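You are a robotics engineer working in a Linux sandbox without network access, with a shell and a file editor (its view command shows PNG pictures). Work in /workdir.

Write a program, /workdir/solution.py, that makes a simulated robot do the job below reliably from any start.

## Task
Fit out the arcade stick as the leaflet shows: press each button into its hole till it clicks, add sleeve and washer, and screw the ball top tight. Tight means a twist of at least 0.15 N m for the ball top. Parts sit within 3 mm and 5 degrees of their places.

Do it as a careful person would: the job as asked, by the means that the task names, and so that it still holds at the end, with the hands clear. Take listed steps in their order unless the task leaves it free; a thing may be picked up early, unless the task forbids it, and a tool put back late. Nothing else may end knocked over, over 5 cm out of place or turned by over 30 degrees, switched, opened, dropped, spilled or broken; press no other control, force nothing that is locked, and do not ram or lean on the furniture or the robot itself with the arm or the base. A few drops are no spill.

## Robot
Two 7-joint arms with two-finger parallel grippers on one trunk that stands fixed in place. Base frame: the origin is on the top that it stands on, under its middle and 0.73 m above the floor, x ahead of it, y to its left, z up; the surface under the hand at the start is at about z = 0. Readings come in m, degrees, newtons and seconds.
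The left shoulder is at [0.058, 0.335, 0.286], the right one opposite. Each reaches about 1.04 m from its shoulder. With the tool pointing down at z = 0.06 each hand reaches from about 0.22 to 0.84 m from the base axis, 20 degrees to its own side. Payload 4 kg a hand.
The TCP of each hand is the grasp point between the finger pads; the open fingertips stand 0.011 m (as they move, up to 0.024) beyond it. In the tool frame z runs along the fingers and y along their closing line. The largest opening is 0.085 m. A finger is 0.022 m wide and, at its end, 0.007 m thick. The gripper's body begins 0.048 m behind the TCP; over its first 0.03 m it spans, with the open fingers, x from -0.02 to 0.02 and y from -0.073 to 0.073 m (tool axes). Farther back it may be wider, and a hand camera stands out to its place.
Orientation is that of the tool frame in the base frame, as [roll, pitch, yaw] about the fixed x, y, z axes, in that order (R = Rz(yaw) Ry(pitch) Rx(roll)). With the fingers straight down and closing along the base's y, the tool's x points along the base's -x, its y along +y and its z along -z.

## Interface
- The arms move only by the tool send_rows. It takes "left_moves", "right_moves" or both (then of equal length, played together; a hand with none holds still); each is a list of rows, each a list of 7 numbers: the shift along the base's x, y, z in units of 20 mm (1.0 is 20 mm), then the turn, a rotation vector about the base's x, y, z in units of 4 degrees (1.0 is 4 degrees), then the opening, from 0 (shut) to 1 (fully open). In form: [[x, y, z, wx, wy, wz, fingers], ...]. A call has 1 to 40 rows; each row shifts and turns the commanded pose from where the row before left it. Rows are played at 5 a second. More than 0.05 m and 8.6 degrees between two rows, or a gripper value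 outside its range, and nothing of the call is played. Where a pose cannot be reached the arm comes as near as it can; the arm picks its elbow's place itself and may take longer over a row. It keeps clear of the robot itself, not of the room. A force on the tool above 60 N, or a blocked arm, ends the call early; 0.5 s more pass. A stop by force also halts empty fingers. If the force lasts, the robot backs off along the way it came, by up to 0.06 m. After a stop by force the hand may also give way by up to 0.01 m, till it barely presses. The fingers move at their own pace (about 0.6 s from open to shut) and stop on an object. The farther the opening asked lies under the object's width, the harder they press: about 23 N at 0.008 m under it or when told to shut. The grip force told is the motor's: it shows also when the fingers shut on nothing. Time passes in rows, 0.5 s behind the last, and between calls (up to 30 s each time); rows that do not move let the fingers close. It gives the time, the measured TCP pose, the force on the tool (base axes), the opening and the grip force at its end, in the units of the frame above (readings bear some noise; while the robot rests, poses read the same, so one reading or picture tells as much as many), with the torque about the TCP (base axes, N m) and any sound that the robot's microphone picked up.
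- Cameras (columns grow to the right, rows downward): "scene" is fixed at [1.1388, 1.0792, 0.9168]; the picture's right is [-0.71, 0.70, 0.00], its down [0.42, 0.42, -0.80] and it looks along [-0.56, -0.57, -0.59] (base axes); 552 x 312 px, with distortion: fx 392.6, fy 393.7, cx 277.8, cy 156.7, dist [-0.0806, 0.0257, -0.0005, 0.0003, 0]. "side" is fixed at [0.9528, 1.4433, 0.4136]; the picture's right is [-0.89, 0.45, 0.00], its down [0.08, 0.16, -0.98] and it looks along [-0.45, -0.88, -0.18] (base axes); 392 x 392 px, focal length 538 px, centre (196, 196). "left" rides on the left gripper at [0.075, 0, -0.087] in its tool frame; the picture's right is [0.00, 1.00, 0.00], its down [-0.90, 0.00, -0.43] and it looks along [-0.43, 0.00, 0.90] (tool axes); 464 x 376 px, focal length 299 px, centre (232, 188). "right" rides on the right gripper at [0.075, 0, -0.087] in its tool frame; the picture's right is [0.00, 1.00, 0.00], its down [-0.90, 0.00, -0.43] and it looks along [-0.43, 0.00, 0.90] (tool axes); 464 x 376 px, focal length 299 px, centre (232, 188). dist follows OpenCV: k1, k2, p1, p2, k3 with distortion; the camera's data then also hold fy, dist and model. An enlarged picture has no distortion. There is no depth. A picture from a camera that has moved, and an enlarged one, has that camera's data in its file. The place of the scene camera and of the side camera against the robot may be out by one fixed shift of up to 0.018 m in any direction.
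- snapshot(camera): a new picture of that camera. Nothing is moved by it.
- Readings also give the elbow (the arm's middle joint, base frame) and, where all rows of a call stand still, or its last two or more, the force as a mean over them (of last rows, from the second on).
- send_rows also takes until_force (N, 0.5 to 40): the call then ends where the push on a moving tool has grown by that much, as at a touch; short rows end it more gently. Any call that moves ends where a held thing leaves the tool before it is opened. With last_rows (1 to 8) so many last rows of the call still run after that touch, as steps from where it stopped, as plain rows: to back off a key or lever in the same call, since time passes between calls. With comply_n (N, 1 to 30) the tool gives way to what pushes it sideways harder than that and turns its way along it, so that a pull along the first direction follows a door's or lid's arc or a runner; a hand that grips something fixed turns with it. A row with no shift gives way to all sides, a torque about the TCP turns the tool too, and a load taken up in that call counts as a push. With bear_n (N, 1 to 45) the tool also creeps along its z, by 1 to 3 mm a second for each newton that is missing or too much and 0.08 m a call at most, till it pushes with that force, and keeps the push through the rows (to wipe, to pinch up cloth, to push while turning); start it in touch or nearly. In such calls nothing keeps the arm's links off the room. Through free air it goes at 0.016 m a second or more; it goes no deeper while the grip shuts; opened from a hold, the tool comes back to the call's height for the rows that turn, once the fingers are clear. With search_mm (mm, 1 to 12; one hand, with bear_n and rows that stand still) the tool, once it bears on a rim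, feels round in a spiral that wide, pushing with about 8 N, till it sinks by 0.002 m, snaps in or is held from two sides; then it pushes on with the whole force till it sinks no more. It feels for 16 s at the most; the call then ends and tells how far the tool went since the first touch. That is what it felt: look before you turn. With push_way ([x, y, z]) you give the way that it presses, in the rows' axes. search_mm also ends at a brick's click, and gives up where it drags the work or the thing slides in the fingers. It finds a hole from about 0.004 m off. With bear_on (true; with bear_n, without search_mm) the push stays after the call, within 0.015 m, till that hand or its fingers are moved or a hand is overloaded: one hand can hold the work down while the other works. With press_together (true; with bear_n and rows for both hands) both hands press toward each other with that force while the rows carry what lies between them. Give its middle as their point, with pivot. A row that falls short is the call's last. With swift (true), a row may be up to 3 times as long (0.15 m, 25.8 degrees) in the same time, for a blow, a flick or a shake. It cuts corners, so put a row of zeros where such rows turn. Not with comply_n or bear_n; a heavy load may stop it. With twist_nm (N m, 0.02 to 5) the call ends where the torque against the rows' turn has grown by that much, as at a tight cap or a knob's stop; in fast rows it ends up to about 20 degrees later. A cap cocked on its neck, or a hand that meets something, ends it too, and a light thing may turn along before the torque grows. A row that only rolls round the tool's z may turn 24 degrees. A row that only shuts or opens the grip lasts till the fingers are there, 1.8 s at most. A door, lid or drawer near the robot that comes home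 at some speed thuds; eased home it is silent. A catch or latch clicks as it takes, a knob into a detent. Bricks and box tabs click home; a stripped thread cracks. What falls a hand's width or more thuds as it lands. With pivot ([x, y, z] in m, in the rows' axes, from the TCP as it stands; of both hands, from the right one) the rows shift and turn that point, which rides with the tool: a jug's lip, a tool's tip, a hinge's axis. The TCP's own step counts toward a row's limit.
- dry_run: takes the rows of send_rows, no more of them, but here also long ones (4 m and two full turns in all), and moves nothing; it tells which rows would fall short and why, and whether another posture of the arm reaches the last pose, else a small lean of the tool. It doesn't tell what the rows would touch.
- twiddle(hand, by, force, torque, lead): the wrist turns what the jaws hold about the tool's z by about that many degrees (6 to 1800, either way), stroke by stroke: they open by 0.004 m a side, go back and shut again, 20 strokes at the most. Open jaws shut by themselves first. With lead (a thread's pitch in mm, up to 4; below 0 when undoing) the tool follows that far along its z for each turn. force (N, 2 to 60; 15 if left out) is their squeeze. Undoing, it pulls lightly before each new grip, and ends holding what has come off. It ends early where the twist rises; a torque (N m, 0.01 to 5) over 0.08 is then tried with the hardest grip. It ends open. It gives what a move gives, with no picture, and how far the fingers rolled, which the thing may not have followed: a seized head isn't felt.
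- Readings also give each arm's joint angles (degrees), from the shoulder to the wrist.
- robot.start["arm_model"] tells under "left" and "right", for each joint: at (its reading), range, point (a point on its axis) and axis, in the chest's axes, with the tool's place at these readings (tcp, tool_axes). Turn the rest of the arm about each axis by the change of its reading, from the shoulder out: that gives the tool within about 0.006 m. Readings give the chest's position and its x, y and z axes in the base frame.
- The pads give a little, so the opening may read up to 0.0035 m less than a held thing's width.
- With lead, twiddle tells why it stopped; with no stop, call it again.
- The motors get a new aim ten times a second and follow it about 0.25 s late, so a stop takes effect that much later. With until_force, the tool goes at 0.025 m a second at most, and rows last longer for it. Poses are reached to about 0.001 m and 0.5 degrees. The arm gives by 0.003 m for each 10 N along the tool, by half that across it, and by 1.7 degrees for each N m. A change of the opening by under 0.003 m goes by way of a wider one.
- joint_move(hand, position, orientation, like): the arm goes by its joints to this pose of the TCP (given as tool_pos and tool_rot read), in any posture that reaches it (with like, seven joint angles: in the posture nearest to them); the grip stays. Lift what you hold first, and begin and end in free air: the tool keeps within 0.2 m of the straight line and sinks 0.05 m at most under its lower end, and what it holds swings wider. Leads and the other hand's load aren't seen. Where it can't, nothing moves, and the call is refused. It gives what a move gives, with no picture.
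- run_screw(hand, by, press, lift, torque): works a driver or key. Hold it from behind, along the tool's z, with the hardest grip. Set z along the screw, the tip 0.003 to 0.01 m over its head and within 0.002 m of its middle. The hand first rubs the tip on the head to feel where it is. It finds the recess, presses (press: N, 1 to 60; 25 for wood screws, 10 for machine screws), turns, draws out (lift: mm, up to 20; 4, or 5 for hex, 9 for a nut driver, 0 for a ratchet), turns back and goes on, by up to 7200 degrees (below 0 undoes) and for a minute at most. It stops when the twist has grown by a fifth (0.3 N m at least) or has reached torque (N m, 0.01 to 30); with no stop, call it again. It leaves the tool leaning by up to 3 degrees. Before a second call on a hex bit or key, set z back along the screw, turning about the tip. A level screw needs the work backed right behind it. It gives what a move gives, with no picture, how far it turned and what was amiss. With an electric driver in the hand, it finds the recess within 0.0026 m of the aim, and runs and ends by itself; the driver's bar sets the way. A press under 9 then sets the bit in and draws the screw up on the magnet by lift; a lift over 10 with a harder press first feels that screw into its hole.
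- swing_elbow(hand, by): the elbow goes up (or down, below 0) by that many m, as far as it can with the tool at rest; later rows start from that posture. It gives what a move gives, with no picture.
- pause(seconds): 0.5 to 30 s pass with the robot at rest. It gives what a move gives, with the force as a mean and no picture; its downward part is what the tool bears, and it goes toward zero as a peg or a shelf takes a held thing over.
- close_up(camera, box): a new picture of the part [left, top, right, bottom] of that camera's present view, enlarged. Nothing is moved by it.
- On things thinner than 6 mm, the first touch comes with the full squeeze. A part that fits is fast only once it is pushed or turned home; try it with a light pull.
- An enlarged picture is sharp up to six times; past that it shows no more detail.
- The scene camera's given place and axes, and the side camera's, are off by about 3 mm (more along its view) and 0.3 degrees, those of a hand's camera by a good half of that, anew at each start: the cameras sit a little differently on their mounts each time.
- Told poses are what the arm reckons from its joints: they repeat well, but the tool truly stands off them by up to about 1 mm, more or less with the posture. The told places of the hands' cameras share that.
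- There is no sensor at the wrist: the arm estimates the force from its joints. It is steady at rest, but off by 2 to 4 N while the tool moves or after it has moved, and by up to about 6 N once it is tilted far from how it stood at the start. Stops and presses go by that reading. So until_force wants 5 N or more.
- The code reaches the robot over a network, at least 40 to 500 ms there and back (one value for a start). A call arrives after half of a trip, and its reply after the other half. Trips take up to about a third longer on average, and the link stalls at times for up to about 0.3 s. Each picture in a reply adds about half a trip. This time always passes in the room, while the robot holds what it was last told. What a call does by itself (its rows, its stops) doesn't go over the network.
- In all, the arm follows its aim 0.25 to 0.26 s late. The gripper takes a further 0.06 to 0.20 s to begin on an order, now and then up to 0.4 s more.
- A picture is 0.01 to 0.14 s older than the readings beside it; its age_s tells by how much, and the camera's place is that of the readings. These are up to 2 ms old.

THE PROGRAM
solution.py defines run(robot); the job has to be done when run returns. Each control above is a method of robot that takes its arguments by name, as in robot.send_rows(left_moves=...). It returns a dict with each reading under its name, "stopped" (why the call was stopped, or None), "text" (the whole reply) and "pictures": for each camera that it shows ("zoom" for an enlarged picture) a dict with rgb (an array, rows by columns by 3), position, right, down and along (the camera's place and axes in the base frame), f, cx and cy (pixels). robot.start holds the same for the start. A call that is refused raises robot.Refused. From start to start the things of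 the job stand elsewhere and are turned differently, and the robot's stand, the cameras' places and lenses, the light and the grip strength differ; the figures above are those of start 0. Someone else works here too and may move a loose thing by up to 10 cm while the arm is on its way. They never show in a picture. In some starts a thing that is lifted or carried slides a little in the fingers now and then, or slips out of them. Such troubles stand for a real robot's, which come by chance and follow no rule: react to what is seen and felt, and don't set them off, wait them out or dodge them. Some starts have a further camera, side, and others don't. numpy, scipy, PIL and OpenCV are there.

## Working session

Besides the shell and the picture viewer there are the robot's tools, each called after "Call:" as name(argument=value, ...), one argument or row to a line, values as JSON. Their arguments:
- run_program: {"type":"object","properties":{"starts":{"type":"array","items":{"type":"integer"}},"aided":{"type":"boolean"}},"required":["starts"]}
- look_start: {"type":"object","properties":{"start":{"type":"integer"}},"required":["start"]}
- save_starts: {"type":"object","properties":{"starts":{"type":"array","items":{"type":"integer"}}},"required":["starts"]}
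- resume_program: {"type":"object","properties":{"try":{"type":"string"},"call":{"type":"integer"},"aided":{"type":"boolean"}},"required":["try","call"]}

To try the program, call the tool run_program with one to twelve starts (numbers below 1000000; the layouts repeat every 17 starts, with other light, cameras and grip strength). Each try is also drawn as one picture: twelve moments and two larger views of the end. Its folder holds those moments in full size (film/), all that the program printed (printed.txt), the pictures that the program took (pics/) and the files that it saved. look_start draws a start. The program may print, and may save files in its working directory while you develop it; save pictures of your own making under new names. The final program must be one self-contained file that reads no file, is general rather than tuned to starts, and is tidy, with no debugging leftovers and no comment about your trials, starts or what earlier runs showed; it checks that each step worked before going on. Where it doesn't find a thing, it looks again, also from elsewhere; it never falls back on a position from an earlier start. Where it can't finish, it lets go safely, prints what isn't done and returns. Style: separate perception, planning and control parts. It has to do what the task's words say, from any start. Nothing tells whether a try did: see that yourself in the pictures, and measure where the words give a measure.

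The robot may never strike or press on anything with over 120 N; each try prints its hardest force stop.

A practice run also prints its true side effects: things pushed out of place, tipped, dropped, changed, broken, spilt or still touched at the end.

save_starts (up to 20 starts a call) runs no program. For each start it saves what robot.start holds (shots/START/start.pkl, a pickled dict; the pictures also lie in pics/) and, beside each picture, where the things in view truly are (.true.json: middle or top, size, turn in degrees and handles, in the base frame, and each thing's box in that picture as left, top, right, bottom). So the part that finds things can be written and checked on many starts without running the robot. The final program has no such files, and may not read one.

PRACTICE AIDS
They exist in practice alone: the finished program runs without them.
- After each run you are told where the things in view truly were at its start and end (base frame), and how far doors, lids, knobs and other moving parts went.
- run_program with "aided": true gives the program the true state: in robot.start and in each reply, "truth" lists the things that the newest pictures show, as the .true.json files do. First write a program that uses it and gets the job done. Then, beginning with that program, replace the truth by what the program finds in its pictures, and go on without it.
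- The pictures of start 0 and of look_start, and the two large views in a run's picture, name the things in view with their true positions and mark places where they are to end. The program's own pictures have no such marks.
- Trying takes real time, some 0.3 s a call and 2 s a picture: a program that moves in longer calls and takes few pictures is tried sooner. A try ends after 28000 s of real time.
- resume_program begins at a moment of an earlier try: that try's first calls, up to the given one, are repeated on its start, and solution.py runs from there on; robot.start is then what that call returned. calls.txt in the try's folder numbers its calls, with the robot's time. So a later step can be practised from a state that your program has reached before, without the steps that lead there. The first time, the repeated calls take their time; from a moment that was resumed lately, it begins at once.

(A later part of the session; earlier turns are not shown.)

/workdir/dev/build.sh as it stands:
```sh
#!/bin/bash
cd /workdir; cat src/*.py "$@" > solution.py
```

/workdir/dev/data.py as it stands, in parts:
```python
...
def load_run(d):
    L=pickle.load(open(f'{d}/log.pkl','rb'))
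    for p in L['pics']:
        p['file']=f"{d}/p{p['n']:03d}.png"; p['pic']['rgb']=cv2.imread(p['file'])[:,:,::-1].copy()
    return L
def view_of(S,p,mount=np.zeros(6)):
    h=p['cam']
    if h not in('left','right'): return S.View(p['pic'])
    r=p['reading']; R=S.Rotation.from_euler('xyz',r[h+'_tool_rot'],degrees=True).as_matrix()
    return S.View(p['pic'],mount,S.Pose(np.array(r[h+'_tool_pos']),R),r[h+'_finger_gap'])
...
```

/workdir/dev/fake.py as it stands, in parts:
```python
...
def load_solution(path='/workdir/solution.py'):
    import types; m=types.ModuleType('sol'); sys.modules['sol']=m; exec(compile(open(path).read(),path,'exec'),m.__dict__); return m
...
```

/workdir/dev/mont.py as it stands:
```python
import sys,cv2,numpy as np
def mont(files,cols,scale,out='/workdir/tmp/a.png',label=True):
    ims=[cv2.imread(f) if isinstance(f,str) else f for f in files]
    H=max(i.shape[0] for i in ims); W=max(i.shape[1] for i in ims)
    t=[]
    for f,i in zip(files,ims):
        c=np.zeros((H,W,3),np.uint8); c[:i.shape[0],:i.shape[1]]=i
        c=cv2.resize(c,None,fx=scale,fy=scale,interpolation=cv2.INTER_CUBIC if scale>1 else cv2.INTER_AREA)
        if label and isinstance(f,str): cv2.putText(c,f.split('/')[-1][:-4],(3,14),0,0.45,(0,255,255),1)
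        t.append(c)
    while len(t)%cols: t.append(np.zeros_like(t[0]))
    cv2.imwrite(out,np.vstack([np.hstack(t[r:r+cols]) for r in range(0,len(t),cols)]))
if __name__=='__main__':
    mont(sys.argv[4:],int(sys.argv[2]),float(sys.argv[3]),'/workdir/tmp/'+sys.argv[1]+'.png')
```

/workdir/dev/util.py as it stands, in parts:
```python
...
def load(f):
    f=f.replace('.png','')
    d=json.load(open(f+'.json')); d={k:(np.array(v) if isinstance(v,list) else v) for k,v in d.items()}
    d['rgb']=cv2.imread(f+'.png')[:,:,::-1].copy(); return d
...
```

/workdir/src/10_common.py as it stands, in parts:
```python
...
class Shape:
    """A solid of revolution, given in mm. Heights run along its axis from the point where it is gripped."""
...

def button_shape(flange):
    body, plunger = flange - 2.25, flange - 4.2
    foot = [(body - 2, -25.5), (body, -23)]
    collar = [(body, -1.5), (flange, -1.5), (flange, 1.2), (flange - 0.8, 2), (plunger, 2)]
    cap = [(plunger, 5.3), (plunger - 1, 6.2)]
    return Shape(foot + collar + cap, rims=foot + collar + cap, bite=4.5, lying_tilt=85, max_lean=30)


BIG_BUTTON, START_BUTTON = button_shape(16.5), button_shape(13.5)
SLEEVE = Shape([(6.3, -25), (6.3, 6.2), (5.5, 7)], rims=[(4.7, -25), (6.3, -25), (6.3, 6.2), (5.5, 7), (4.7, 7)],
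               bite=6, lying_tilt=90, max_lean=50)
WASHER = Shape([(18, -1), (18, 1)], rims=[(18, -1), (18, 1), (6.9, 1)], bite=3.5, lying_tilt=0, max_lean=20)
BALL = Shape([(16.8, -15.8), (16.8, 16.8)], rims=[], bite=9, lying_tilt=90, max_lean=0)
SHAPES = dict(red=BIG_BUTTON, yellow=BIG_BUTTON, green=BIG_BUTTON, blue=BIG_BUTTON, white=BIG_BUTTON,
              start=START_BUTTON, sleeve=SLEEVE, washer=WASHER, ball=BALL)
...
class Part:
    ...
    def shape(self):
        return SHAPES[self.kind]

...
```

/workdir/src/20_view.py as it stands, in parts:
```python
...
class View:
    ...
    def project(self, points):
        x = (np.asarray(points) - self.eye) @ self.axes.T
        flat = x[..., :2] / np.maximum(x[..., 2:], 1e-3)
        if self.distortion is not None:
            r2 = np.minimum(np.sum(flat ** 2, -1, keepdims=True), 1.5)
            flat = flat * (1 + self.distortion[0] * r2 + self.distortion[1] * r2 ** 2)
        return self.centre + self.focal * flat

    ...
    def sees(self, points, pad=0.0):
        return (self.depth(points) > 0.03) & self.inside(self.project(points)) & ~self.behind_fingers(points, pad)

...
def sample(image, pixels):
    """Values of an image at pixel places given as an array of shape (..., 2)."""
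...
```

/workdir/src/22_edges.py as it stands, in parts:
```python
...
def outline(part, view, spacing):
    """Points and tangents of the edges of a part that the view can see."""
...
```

View /workdir/tmp/a.png

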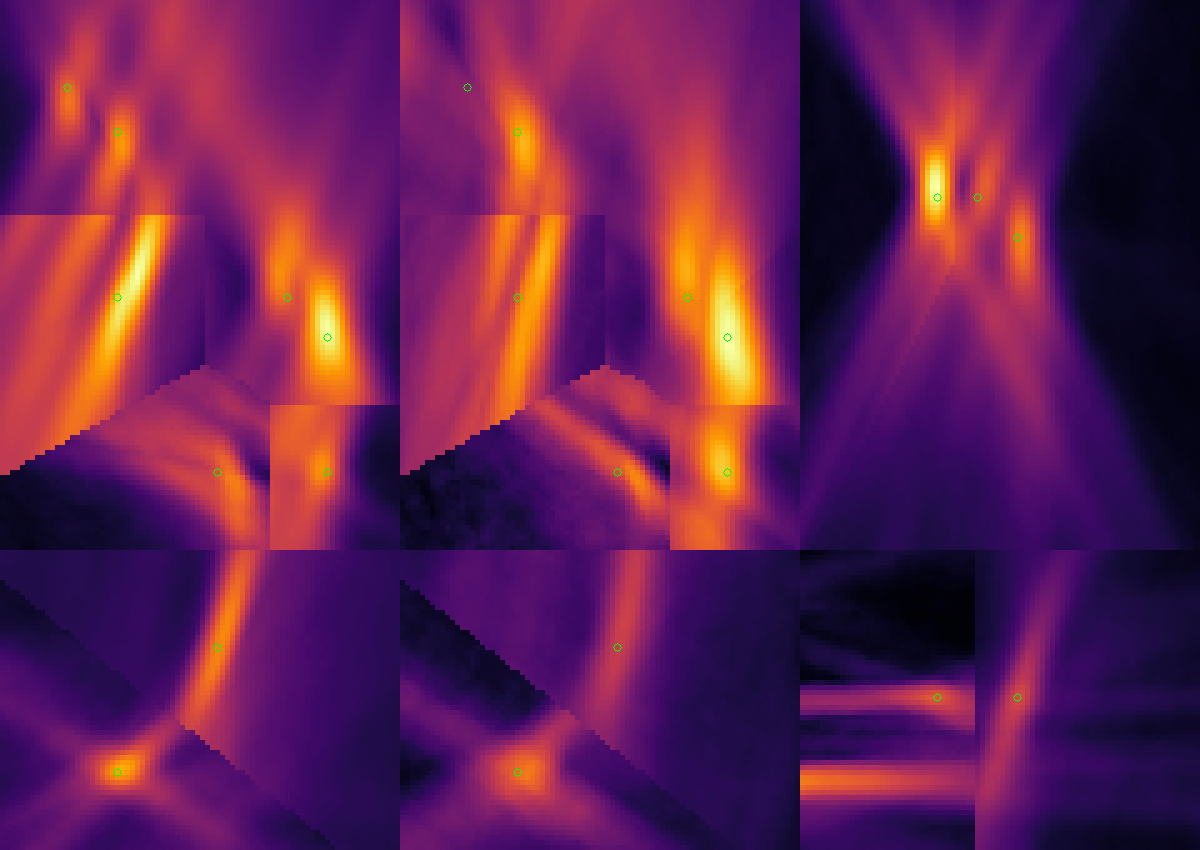

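```bash
cd /workdir && python3 - <<'E'
s=open('src/10_common.py').read()
a=s.index('def button_shape'); b=s.index('SHAPES = dict(')
s=s[:a]+'''def button_shape(flange):
    body, plunger = flange - 2.1, flange - 4.1
    foot = [(body - 2, -25.5), (body, -22.7)]
    collar = [(body, -1.5), (flange, -1.5), (flange, 1.4), (flange - 0.9, 2.3), (plunger + 0.3, 2.3)]
    cap = [(plunger, 5.1), (plunger - 1.1, 5.9)]
    return Shape(foot + collar + [(plunger, 2.3)] + cap, rims=foot + collar + cap, bite=4.5, lying_tilt=86, max_lean=30)


BIG_BUTTON, START_BUTTON = button_shape(16.5), button_shape(13.5)
SLEEVE = Shape([(6.4, -25), (6.4, 6.2), (5.7, 7)], rims=[(4.75, -25), (6.4, -25), (6.4, 6.2), (5.7, 7), (4.75, 7)],
               bite=6, lying_tilt=90, max_lean=50)
WASHER = Shape([(19, -1), (19, 1)], rims=[(19, -1), (19, 1), (7.2, 1)], bite=3.5, lying_tilt=0, max_lean=20)
BALL = Shape([(17, -16), (17, 17)], rims=[], bite=9, lying_tilt=90, max_lean=0)
'''+s[b:]
open('src/10_common.py','w').write(s)
E
dev/build.sh dev/hooks.py dev/e5.py; python3 tmp/p1.py | awk '/washer|ball|sleeve| 85 az| 18 az|18 17|^[0-9.]+$/' | cut -c1-120
```

```text
17 6 washer err [-0.9 -1.   0.6] tilt 3 0 az -53 -135.0 sc 0.88 ev 132 [131, 123, 124, 125, 125, 128] grain 0.019
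17 16 sleeve err [-1.8 -1.7  3.8] tilt 0 0 az 8 -111.0 sc 0.84 ev 80 [79, 24, 21, 44, 50, 20] grain 0.015
17 18 ball err [-2.7 -0.8  2.3] tilt 0 0 az 4 78.0 sc 0.92 ev 66 [65] grain 0.018
17 22 green err [ 6.2 -1.1  6.9] tilt 19 85 az -117 -148.0 sc 0.28 ev -12 [-11, -13, -25, -17, -28, -41] grain 0.025
17 25 sleeve err [-2.9  1.5 -4.6] tilt 3 0 az 129 -111.0 sc 0.60 ev 47 [46, 20, 22, 29, 26, 45] grain 0.020
17 27 green err [-1.6 -1.1  1.1] tilt 86 85 az 123 -148.0 sc 0.64 ev 119 [119, 117, -12, -17, -35, 17] grain 0.042
18 8 washer err [ 1.4 -1.4 -0.6] tilt 0 0 az 104 -90.0 sc 0.77 ev 106 [106, 103, 74, 104, 104, 105] grain 0.017
18 9 red err [ 3.  -1.8  1.7] tilt 18 18 az 179 66.0 sc 0.75 ev 238 [237, 63, 93, -8, 7, 9] grain 0.023
18 13 ball err [ 0.7 -1.5  1.4] tilt 0 0 az 9 -131.0 sc 0.90 ev 64 [63] grain 0.020
18 16 sleeve err [ 0.2 -0.9  0.1] tilt 91 90 az 0 -90.0 sc 0.80 ev 80 [80, 58, 4, 24, 6, 33] grain 0.019
18 17 yellow err [ 1.3 -1.3 -3.2] tilt 1 0 az -21 -93.0 sc 0.57 ev 134 [133, 70, 91, 70, 66, 77] grain 0.022
18 27 sleeve err [ 1.2 -0.7  1.4] tilt 89 90 az 1 -90.0 sc 0.71 ev 72 [25, 4, 11, 1, 26, 72] grain 0.024
18 29 red err [ 1.8 -2.9  0.2] tilt 18 18 az 180 66.0 sc 0.81 ev 249 [249, 111, 100, 40, 16, 28] grain 0.020
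22 7 sleeve err [1.  2.7 2.8] tilt 0 0 az -123 127.0 sc 0.72 ev 63 [62, 45, 23, 6, 16, 15] grain 0.024
22 8 washer err [ 1.1  1.2 -1.3] tilt 2 0 az 150 -135.0 sc 0.89 ev 133 [132, 129, 129, 124, 124, 130] grain 0.023
22 13 white err [1.9 1.2 0.4] tilt 85 85 az 138 44.0 sc 0.62 ev 138 [137, -26, -30, -42, -34, -46] grain 0.022
22 20 ball err [ 0.7 -0.5  1.8] tilt 0 0 az 17 -130.0 sc 0.89 ev 62 [62] grain 0.022
22 23 blue err [9.3 2.2 2.5] tilt 16 85 az -126 39.0 sc 0.27 ev -13 [-23, -45, -13, -49, -37, -30] grain 0.023
22 25 sleeve err [ 0.9 -0.8  2.4] tilt 0 0 az -133 127.0 sc 0.89 ev 87 [87, 24, 27, 25, 30, 49] grain 0.021
22 27 white err [ 0.2  0.6 -0.2] tilt 86 85 az 137 44.0 sc 0.65 ev 137 [136, 136, -24, -23, -38, -29] grain 0.024
22 29 blue err [ 0.4  0.2 -0.6] tilt 86 85 az 135 39.0 sc 0.70 ev 157 [157, 156, 31, -24, -13, -24] grain 0.028
27 9 washer err [-1.9  2.9 -0.8] tilt 0 0 az -24 -90.0 sc 0.73 ev 97 [95, 95, 96, 95, 96, 60] grain 0.020
27 13 red err [-2.   2.7 -3.3] tilt 85 85 az -4 74.0 sc 0.62 ev 152 [-30, -34, -31, -34, 152, -53] grain 0.019
27 15 ball err [1.9 1.1 7. ] tilt 0 0 az -5 -68.0 sc 0.87 ev 60 [60] grain 0.017
27 24 sleeve err [-1.9  0.7  4. ] tilt 0 0 az -119 -15.0 sc 0.81 ev 77 [77, 31, 28, 47, 25, 19] grain 0.014
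27 26 sleeve err [0.3 3.3 1.6] tilt 1 0 az -54 -15.0 sc 0.83 ev 86 [85, 34, 38, 12, 28, 8] grain 0.026
27 31 red err [-1.6  7.8  1.9] tilt 18 85 az -151 74.0 sc 0.26 ev -21 [-21, -23, -24, -39, -24, -24] grain 0.024
28 5 washer err [-3.5  1.2 -5.9] tilt 0 0 az -33 -90.0 sc 0.68 ev 86 [85, 5, 2, 6, 10, 25] grain 0.011
28 12 sleeve err [-5.6  0.6  1.5] tilt 0 0 az -70 -45.0 sc 0.87 ev 76 [75, 26, 42, 56, 56, 51] grain 0.011
28 18 ball err [-6.   0.5 -2.1] tilt 0 0 az -142 113.0 sc 0.92 ev 65 [65] grain 0.014
28 26 sleeve err [-4.2 -1.   1.4] tilt 0 0 az -46 -45.0 sc 0.82 ev 79 [79, 19, 22, 11, 19, 47] grain 0.011
31 6 sleeve err [ 0.2 -1.5  1.5] tilt 0 0 az -105 79.0 sc 0.83 ev 83 [83, 31, 58, 26, 58, 14] grain 0.018
31 7 washer err [-1.2 -0.9 -2. ] tilt 1 0 az 127 -135.0 sc 0.85 ev 123 [122, 118, 118, 116, 118, 122] grain 0.020
31 17 start err [ 0.3 -0.7  1.8] tilt 86 85 az -132 -30.0 sc 0.66 ev 121 [121, 120, 6, -1, -15, -22] grain 0.025
31 23 ball err [-2.6 -1.   2.2] tilt 0 0 az -38 -83.0 sc 0.93 ev 67 [66] grain 0.017
31 25 sleeve err [-0.4 -1.3  2.3] tilt 0 0 az 84 79.0 sc 0.88 ev 87 [87, 50, 33, 15, 20, 18] grain 0.020
31 27 start err [-0.6 -0.9  0.6] tilt 86 85 az -132 -30.0 sc 0.72 ev 139 [139, 136, 37, 2, 4, -11] grain 0.028
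23.628350019454956
```

View /workdir/tmp/a.png

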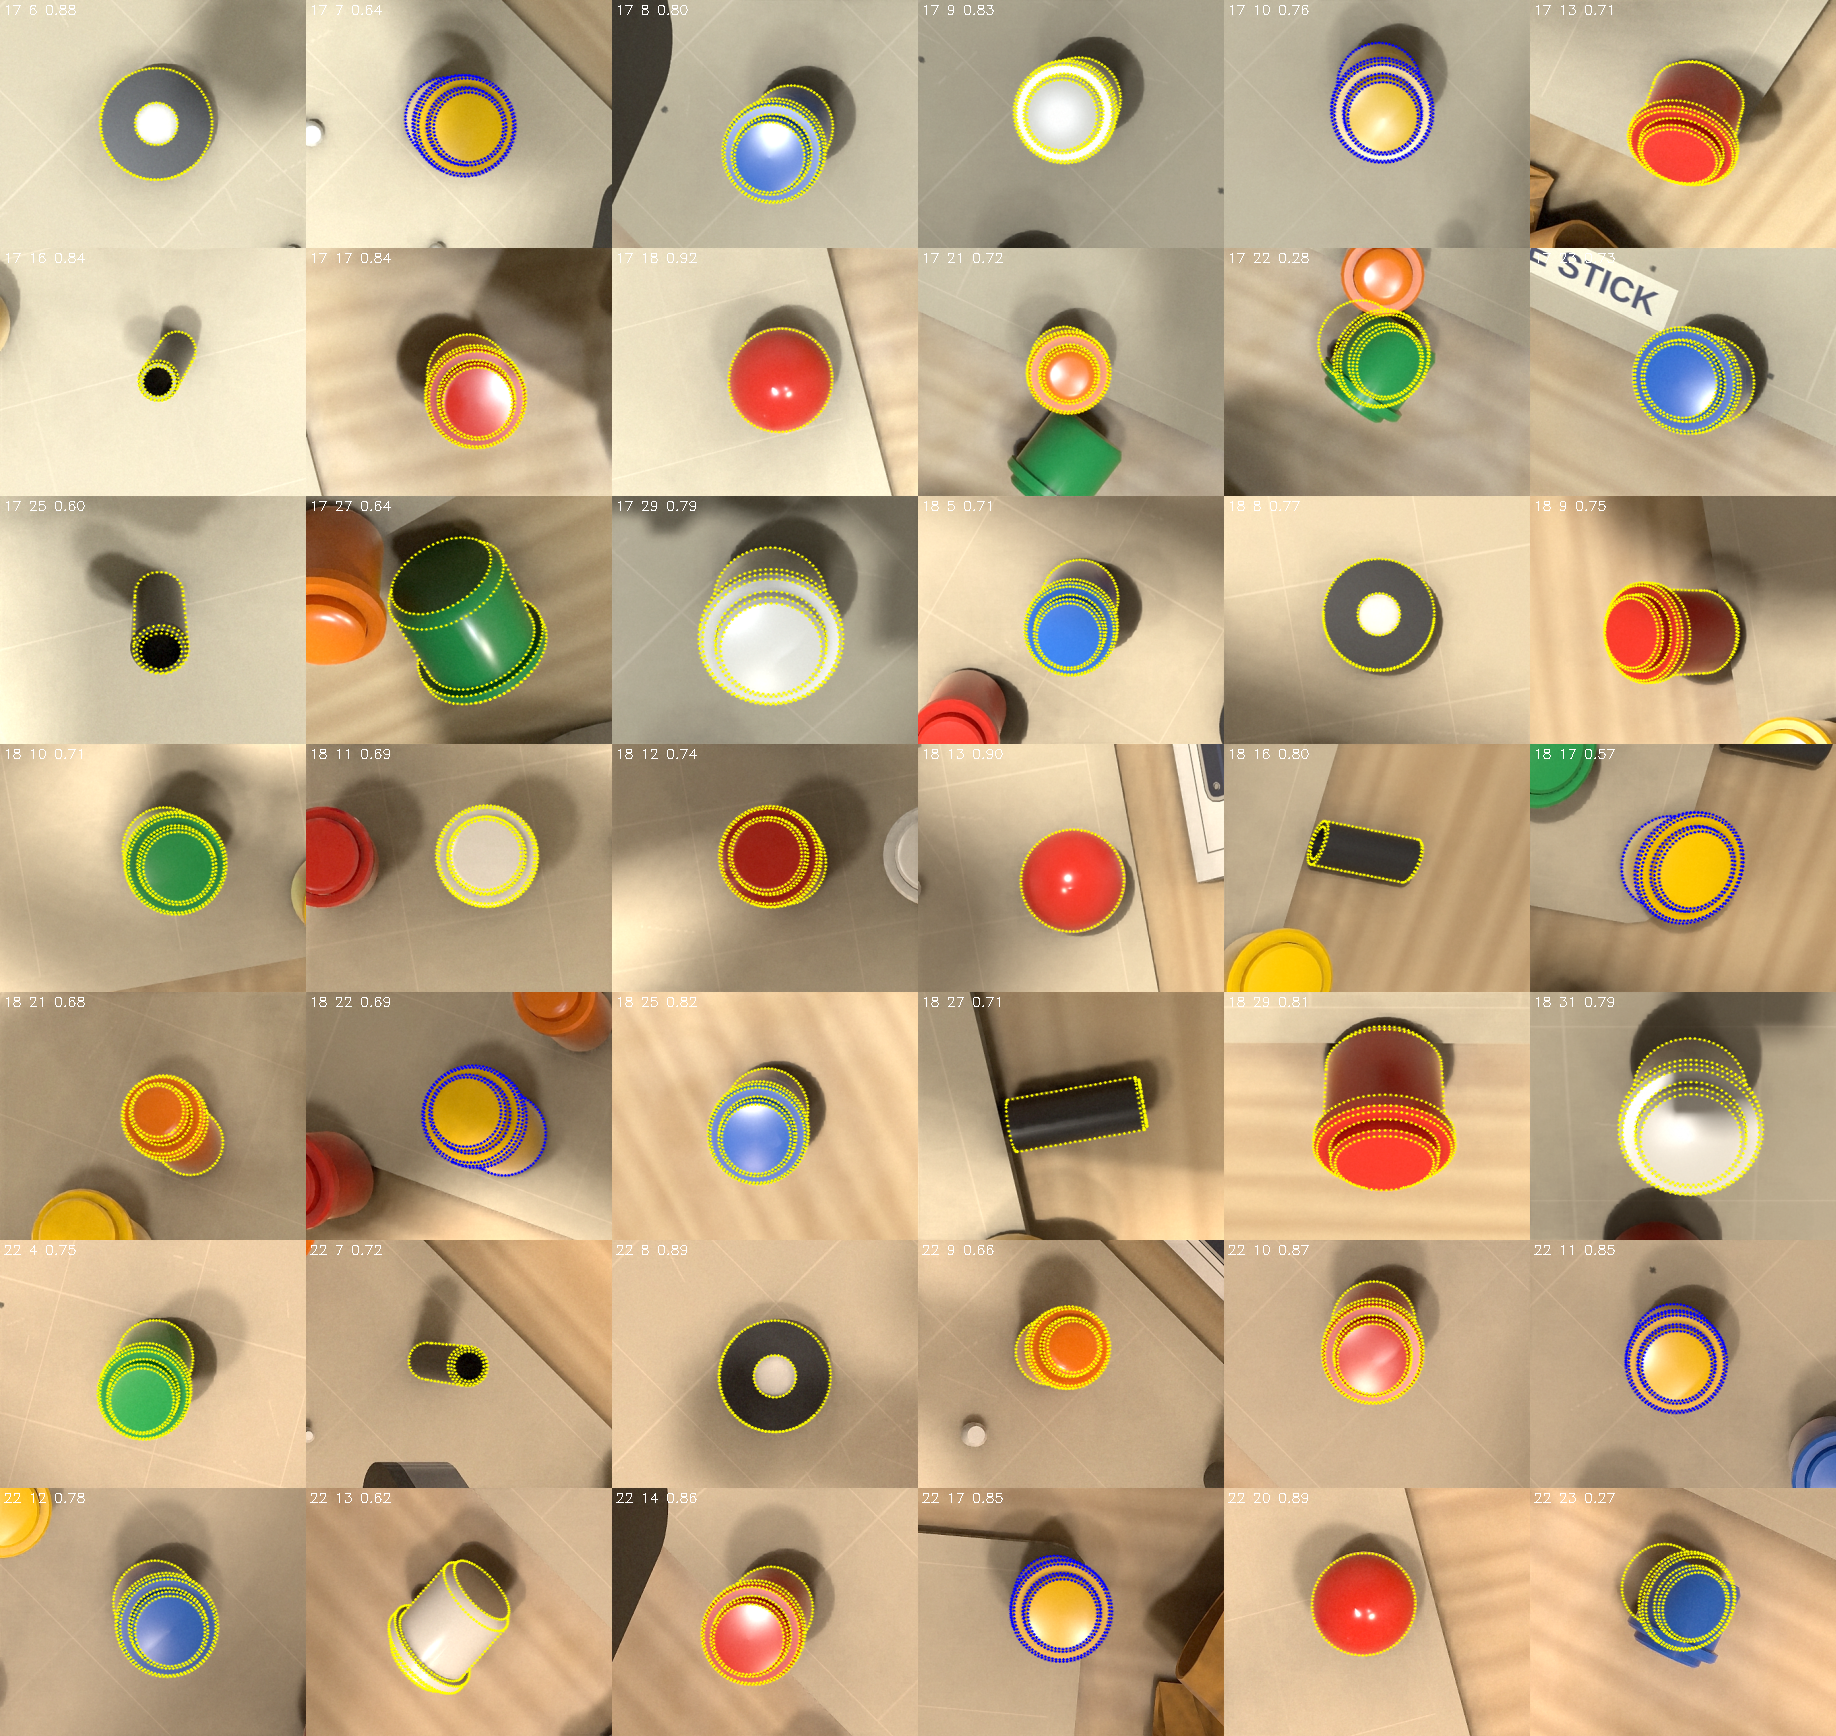

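```bash
cd /workdir && cat > tmp/p3.py <<'E'
import sys; sys.path.insert(0,'/workdir/dev')
from data import *
from fake import *
import collections
S=load_solution()
res=pickle.load(open('/workdir/tmp/fits.pkl','rb'))
runs={d:load_run(d) for d in sorted(glob.glob('/workdir/runs/009*'))}
bad={('17',22),('22',23),('27',31)}
st=collections.defaultdict(list)
def hsv(x): return cv2.cvtColor((x/255).astype(np.float32).reshape(-1,1,3),cv2.COLOR_RGB2HSV).reshape(-1,3)
for d,n,k,c,a in res:
    if (d[-2:],n) in bad: continue
    p=[x for x in runs[d]['pics'] if x['n']==n][0]; v=view_of(S,p); part=S.Part(k,c,a)
    pts=S.outline(part,v,0.001)[0]; m=np.zeros(v.rgb.shape[:2],np.uint8); cv2.fillConvexPoly(m,cv2.convexHull(v.project(pts).astype(np.int32)),1)
    ins=hsv(v.rgb[cv2.erode(m,np.ones((7,7)))>0]); out=hsv(v.rgb[m==0])
    top=ins[ins[:,1]>=np.median(ins[:,1])]
    h=(np.median((top[:,0]+60)%360)-60)
    st[k].append((d[-2:],h,np.median(top[:,1]),np.median(ins[:,1]),np.median(ins[:,2]),np.median(out[:,0]),np.median(out[:,1]),np.median(out[:,2])))
for k,r in st.items():
    A=np.array([x[1:] for x in r]); print(k,len(r),'hue',A[:,0].min().round(),A[:,0].max().round(),'sat75',A[:,1].min().round(2),A[:,1].max().round(2),'sat50',A[:,2].min().round(2),A[:,2].max().round(2),'val',A[:,3].min().round(2),A[:,3].max().round(2),'satratio',(A[:,2]/A[:,5]).min().round(2),(A[:,2]/A[:,5]).max().round(2),'valratio',(A[:,3]/A[:,6]).min().round(2),(A[:,3]/A[:,6]).max().round(2))
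for s in runs:
    A=np.array([x[1:] for r in st.values() for x in r if x[0]==s[-2:]]); print(s[-2:],'bg hue',A[:,4].min().round(),A[:,4].max().round(),'sat',A[:,5].min().round(2),A[:,5].max().round(2),{k:[round(x[1]) for x in st[k] if x[0]==s[-2:]] for k in('red','ball','start','yellow')})
for s,L in runs.items():
    t=[t for t in L['start']['truth'] if 'shirt' in t['name']][0]
    for p in L['pics']:
        if p['zoom'] or p['cam']!='left': continue
        v=view_of(S,p); P=np.array(t['centre'])+np.random.default_rng(0).normal(0,0.02,(300,3))
        if v.sees(P).mean()>0.9: x=hsv(S.sample(v.rgb,v.project(P))); print(s[-2:],'shirt',np.percentile(x,[10,50,90],axis=0).T.round(2).tolist()); break
E
python3 tmp/p3.py 2>&1 | sed 's/np.float[0-9]*//g'
```

```text
washer 6 hue 28.0 210.0 sat75 0.07 0.32 sat50 0.05 0.3 val 0.08 0.25 satratio 0.22 0.83 valratio 0.21 0.46
yellow 12 hue 38.0 55.0 sat75 0.66 1.0 sat50 0.55 0.99 val 0.42 1.0 satratio 1.71 4.14 valratio 1.0 1.52
blue 12 hue 219.0 224.0 sat75 0.49 0.8 sat50 0.08 0.78 val 0.27 1.0 satratio 0.27 2.63 valratio 0.67 1.22
white 12 hue 30.0 70.0 sat75 0.03 0.45 sat50 0.02 0.25 val 0.39 0.99 satratio 0.09 0.66 valratio 1.01 1.53
red 13 hue 3.0 4.0 sat75 0.73 0.92 sat50 0.6 0.9 val 0.29 1.0 satratio 1.52 3.29 valratio 0.65 1.21
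sleeve 12 hue 30.0 40.0 sat75 0.28 0.58 sat50 0.19 0.5 val 0.07 0.34 satratio 0.42 1.42 valratio 0.2 0.38
ball 6 hue 4.0 5.0 sat75 0.85 0.9 sat50 0.83 0.89 val 0.42 0.78 satratio 2.38 3.79 valratio 0.97 1.12
start 6 hue 21.0 23.0 sat75 0.87 0.97 sat50 0.6 0.95 val 0.36 0.79 satratio 2.04 3.25 valratio 1.11 1.52
green 6 hue 129.0 135.0 sat75 0.7 0.77 sat50 0.66 0.73 val 0.23 0.46 satratio 1.68 2.41 valratio 0.66 0.77
17 bg hue 35.0 45.0 sat 0.2 0.41 {'red': [3, 3], 'ball': [4], 'start': [23], 'yellow': [45, 44]}
18 bg hue 33.0 37.0 sat 0.3 0.46 {'red': [4, 4, 4], 'ball': [4], 'start': [21], 'yellow': [44, 41]}
22 bg hue 29.0 33.0 sat 0.36 0.49 {'red': [4, 4], 'ball': [5], 'start': [21], 'yellow': [39, 39]}
27 bg hue 33.0 48.0 sat 0.23 0.45 {'red': [4, 4], 'ball': [4], 'start': [], 'yellow': [38, 55]}
28 bg hue 32.0 40.0 sat 0.26 0.41 {'red': [4, 3], 'ball': [4], 'start': [23], 'yellow': [46, 42]}
31 bg hue 32.0 37.0 sat 0.29 0.46 {'red': [3, 4], 'ball': [4], 'start': [22, 23], 'yellow': [42, 42]}
17 shirt [[29.11, 32.16, 33.32], [0.64, 0.7, 0.84], [0.17, 0.35, 0.46]]
18 shirt [[30.04, 30.9, 31.69], [0.71, 0.75, 0.82], [0.26, 0.39, 0.58]]
22 shirt [[28.5, 29.36, 30.0], [0.72, 0.76, 0.78], [0.4, 0.45, 0.54]]
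27 shirt [[28.84, 31.13, 34.24], [0.67, 0.7, 0.72], [0.61, 0.93, 1.0]]
31 shirt [[25.26, 30.41, 31.64], [0.73, 0.79, 0.91], [0.11, 0.26, 0.45]]
```

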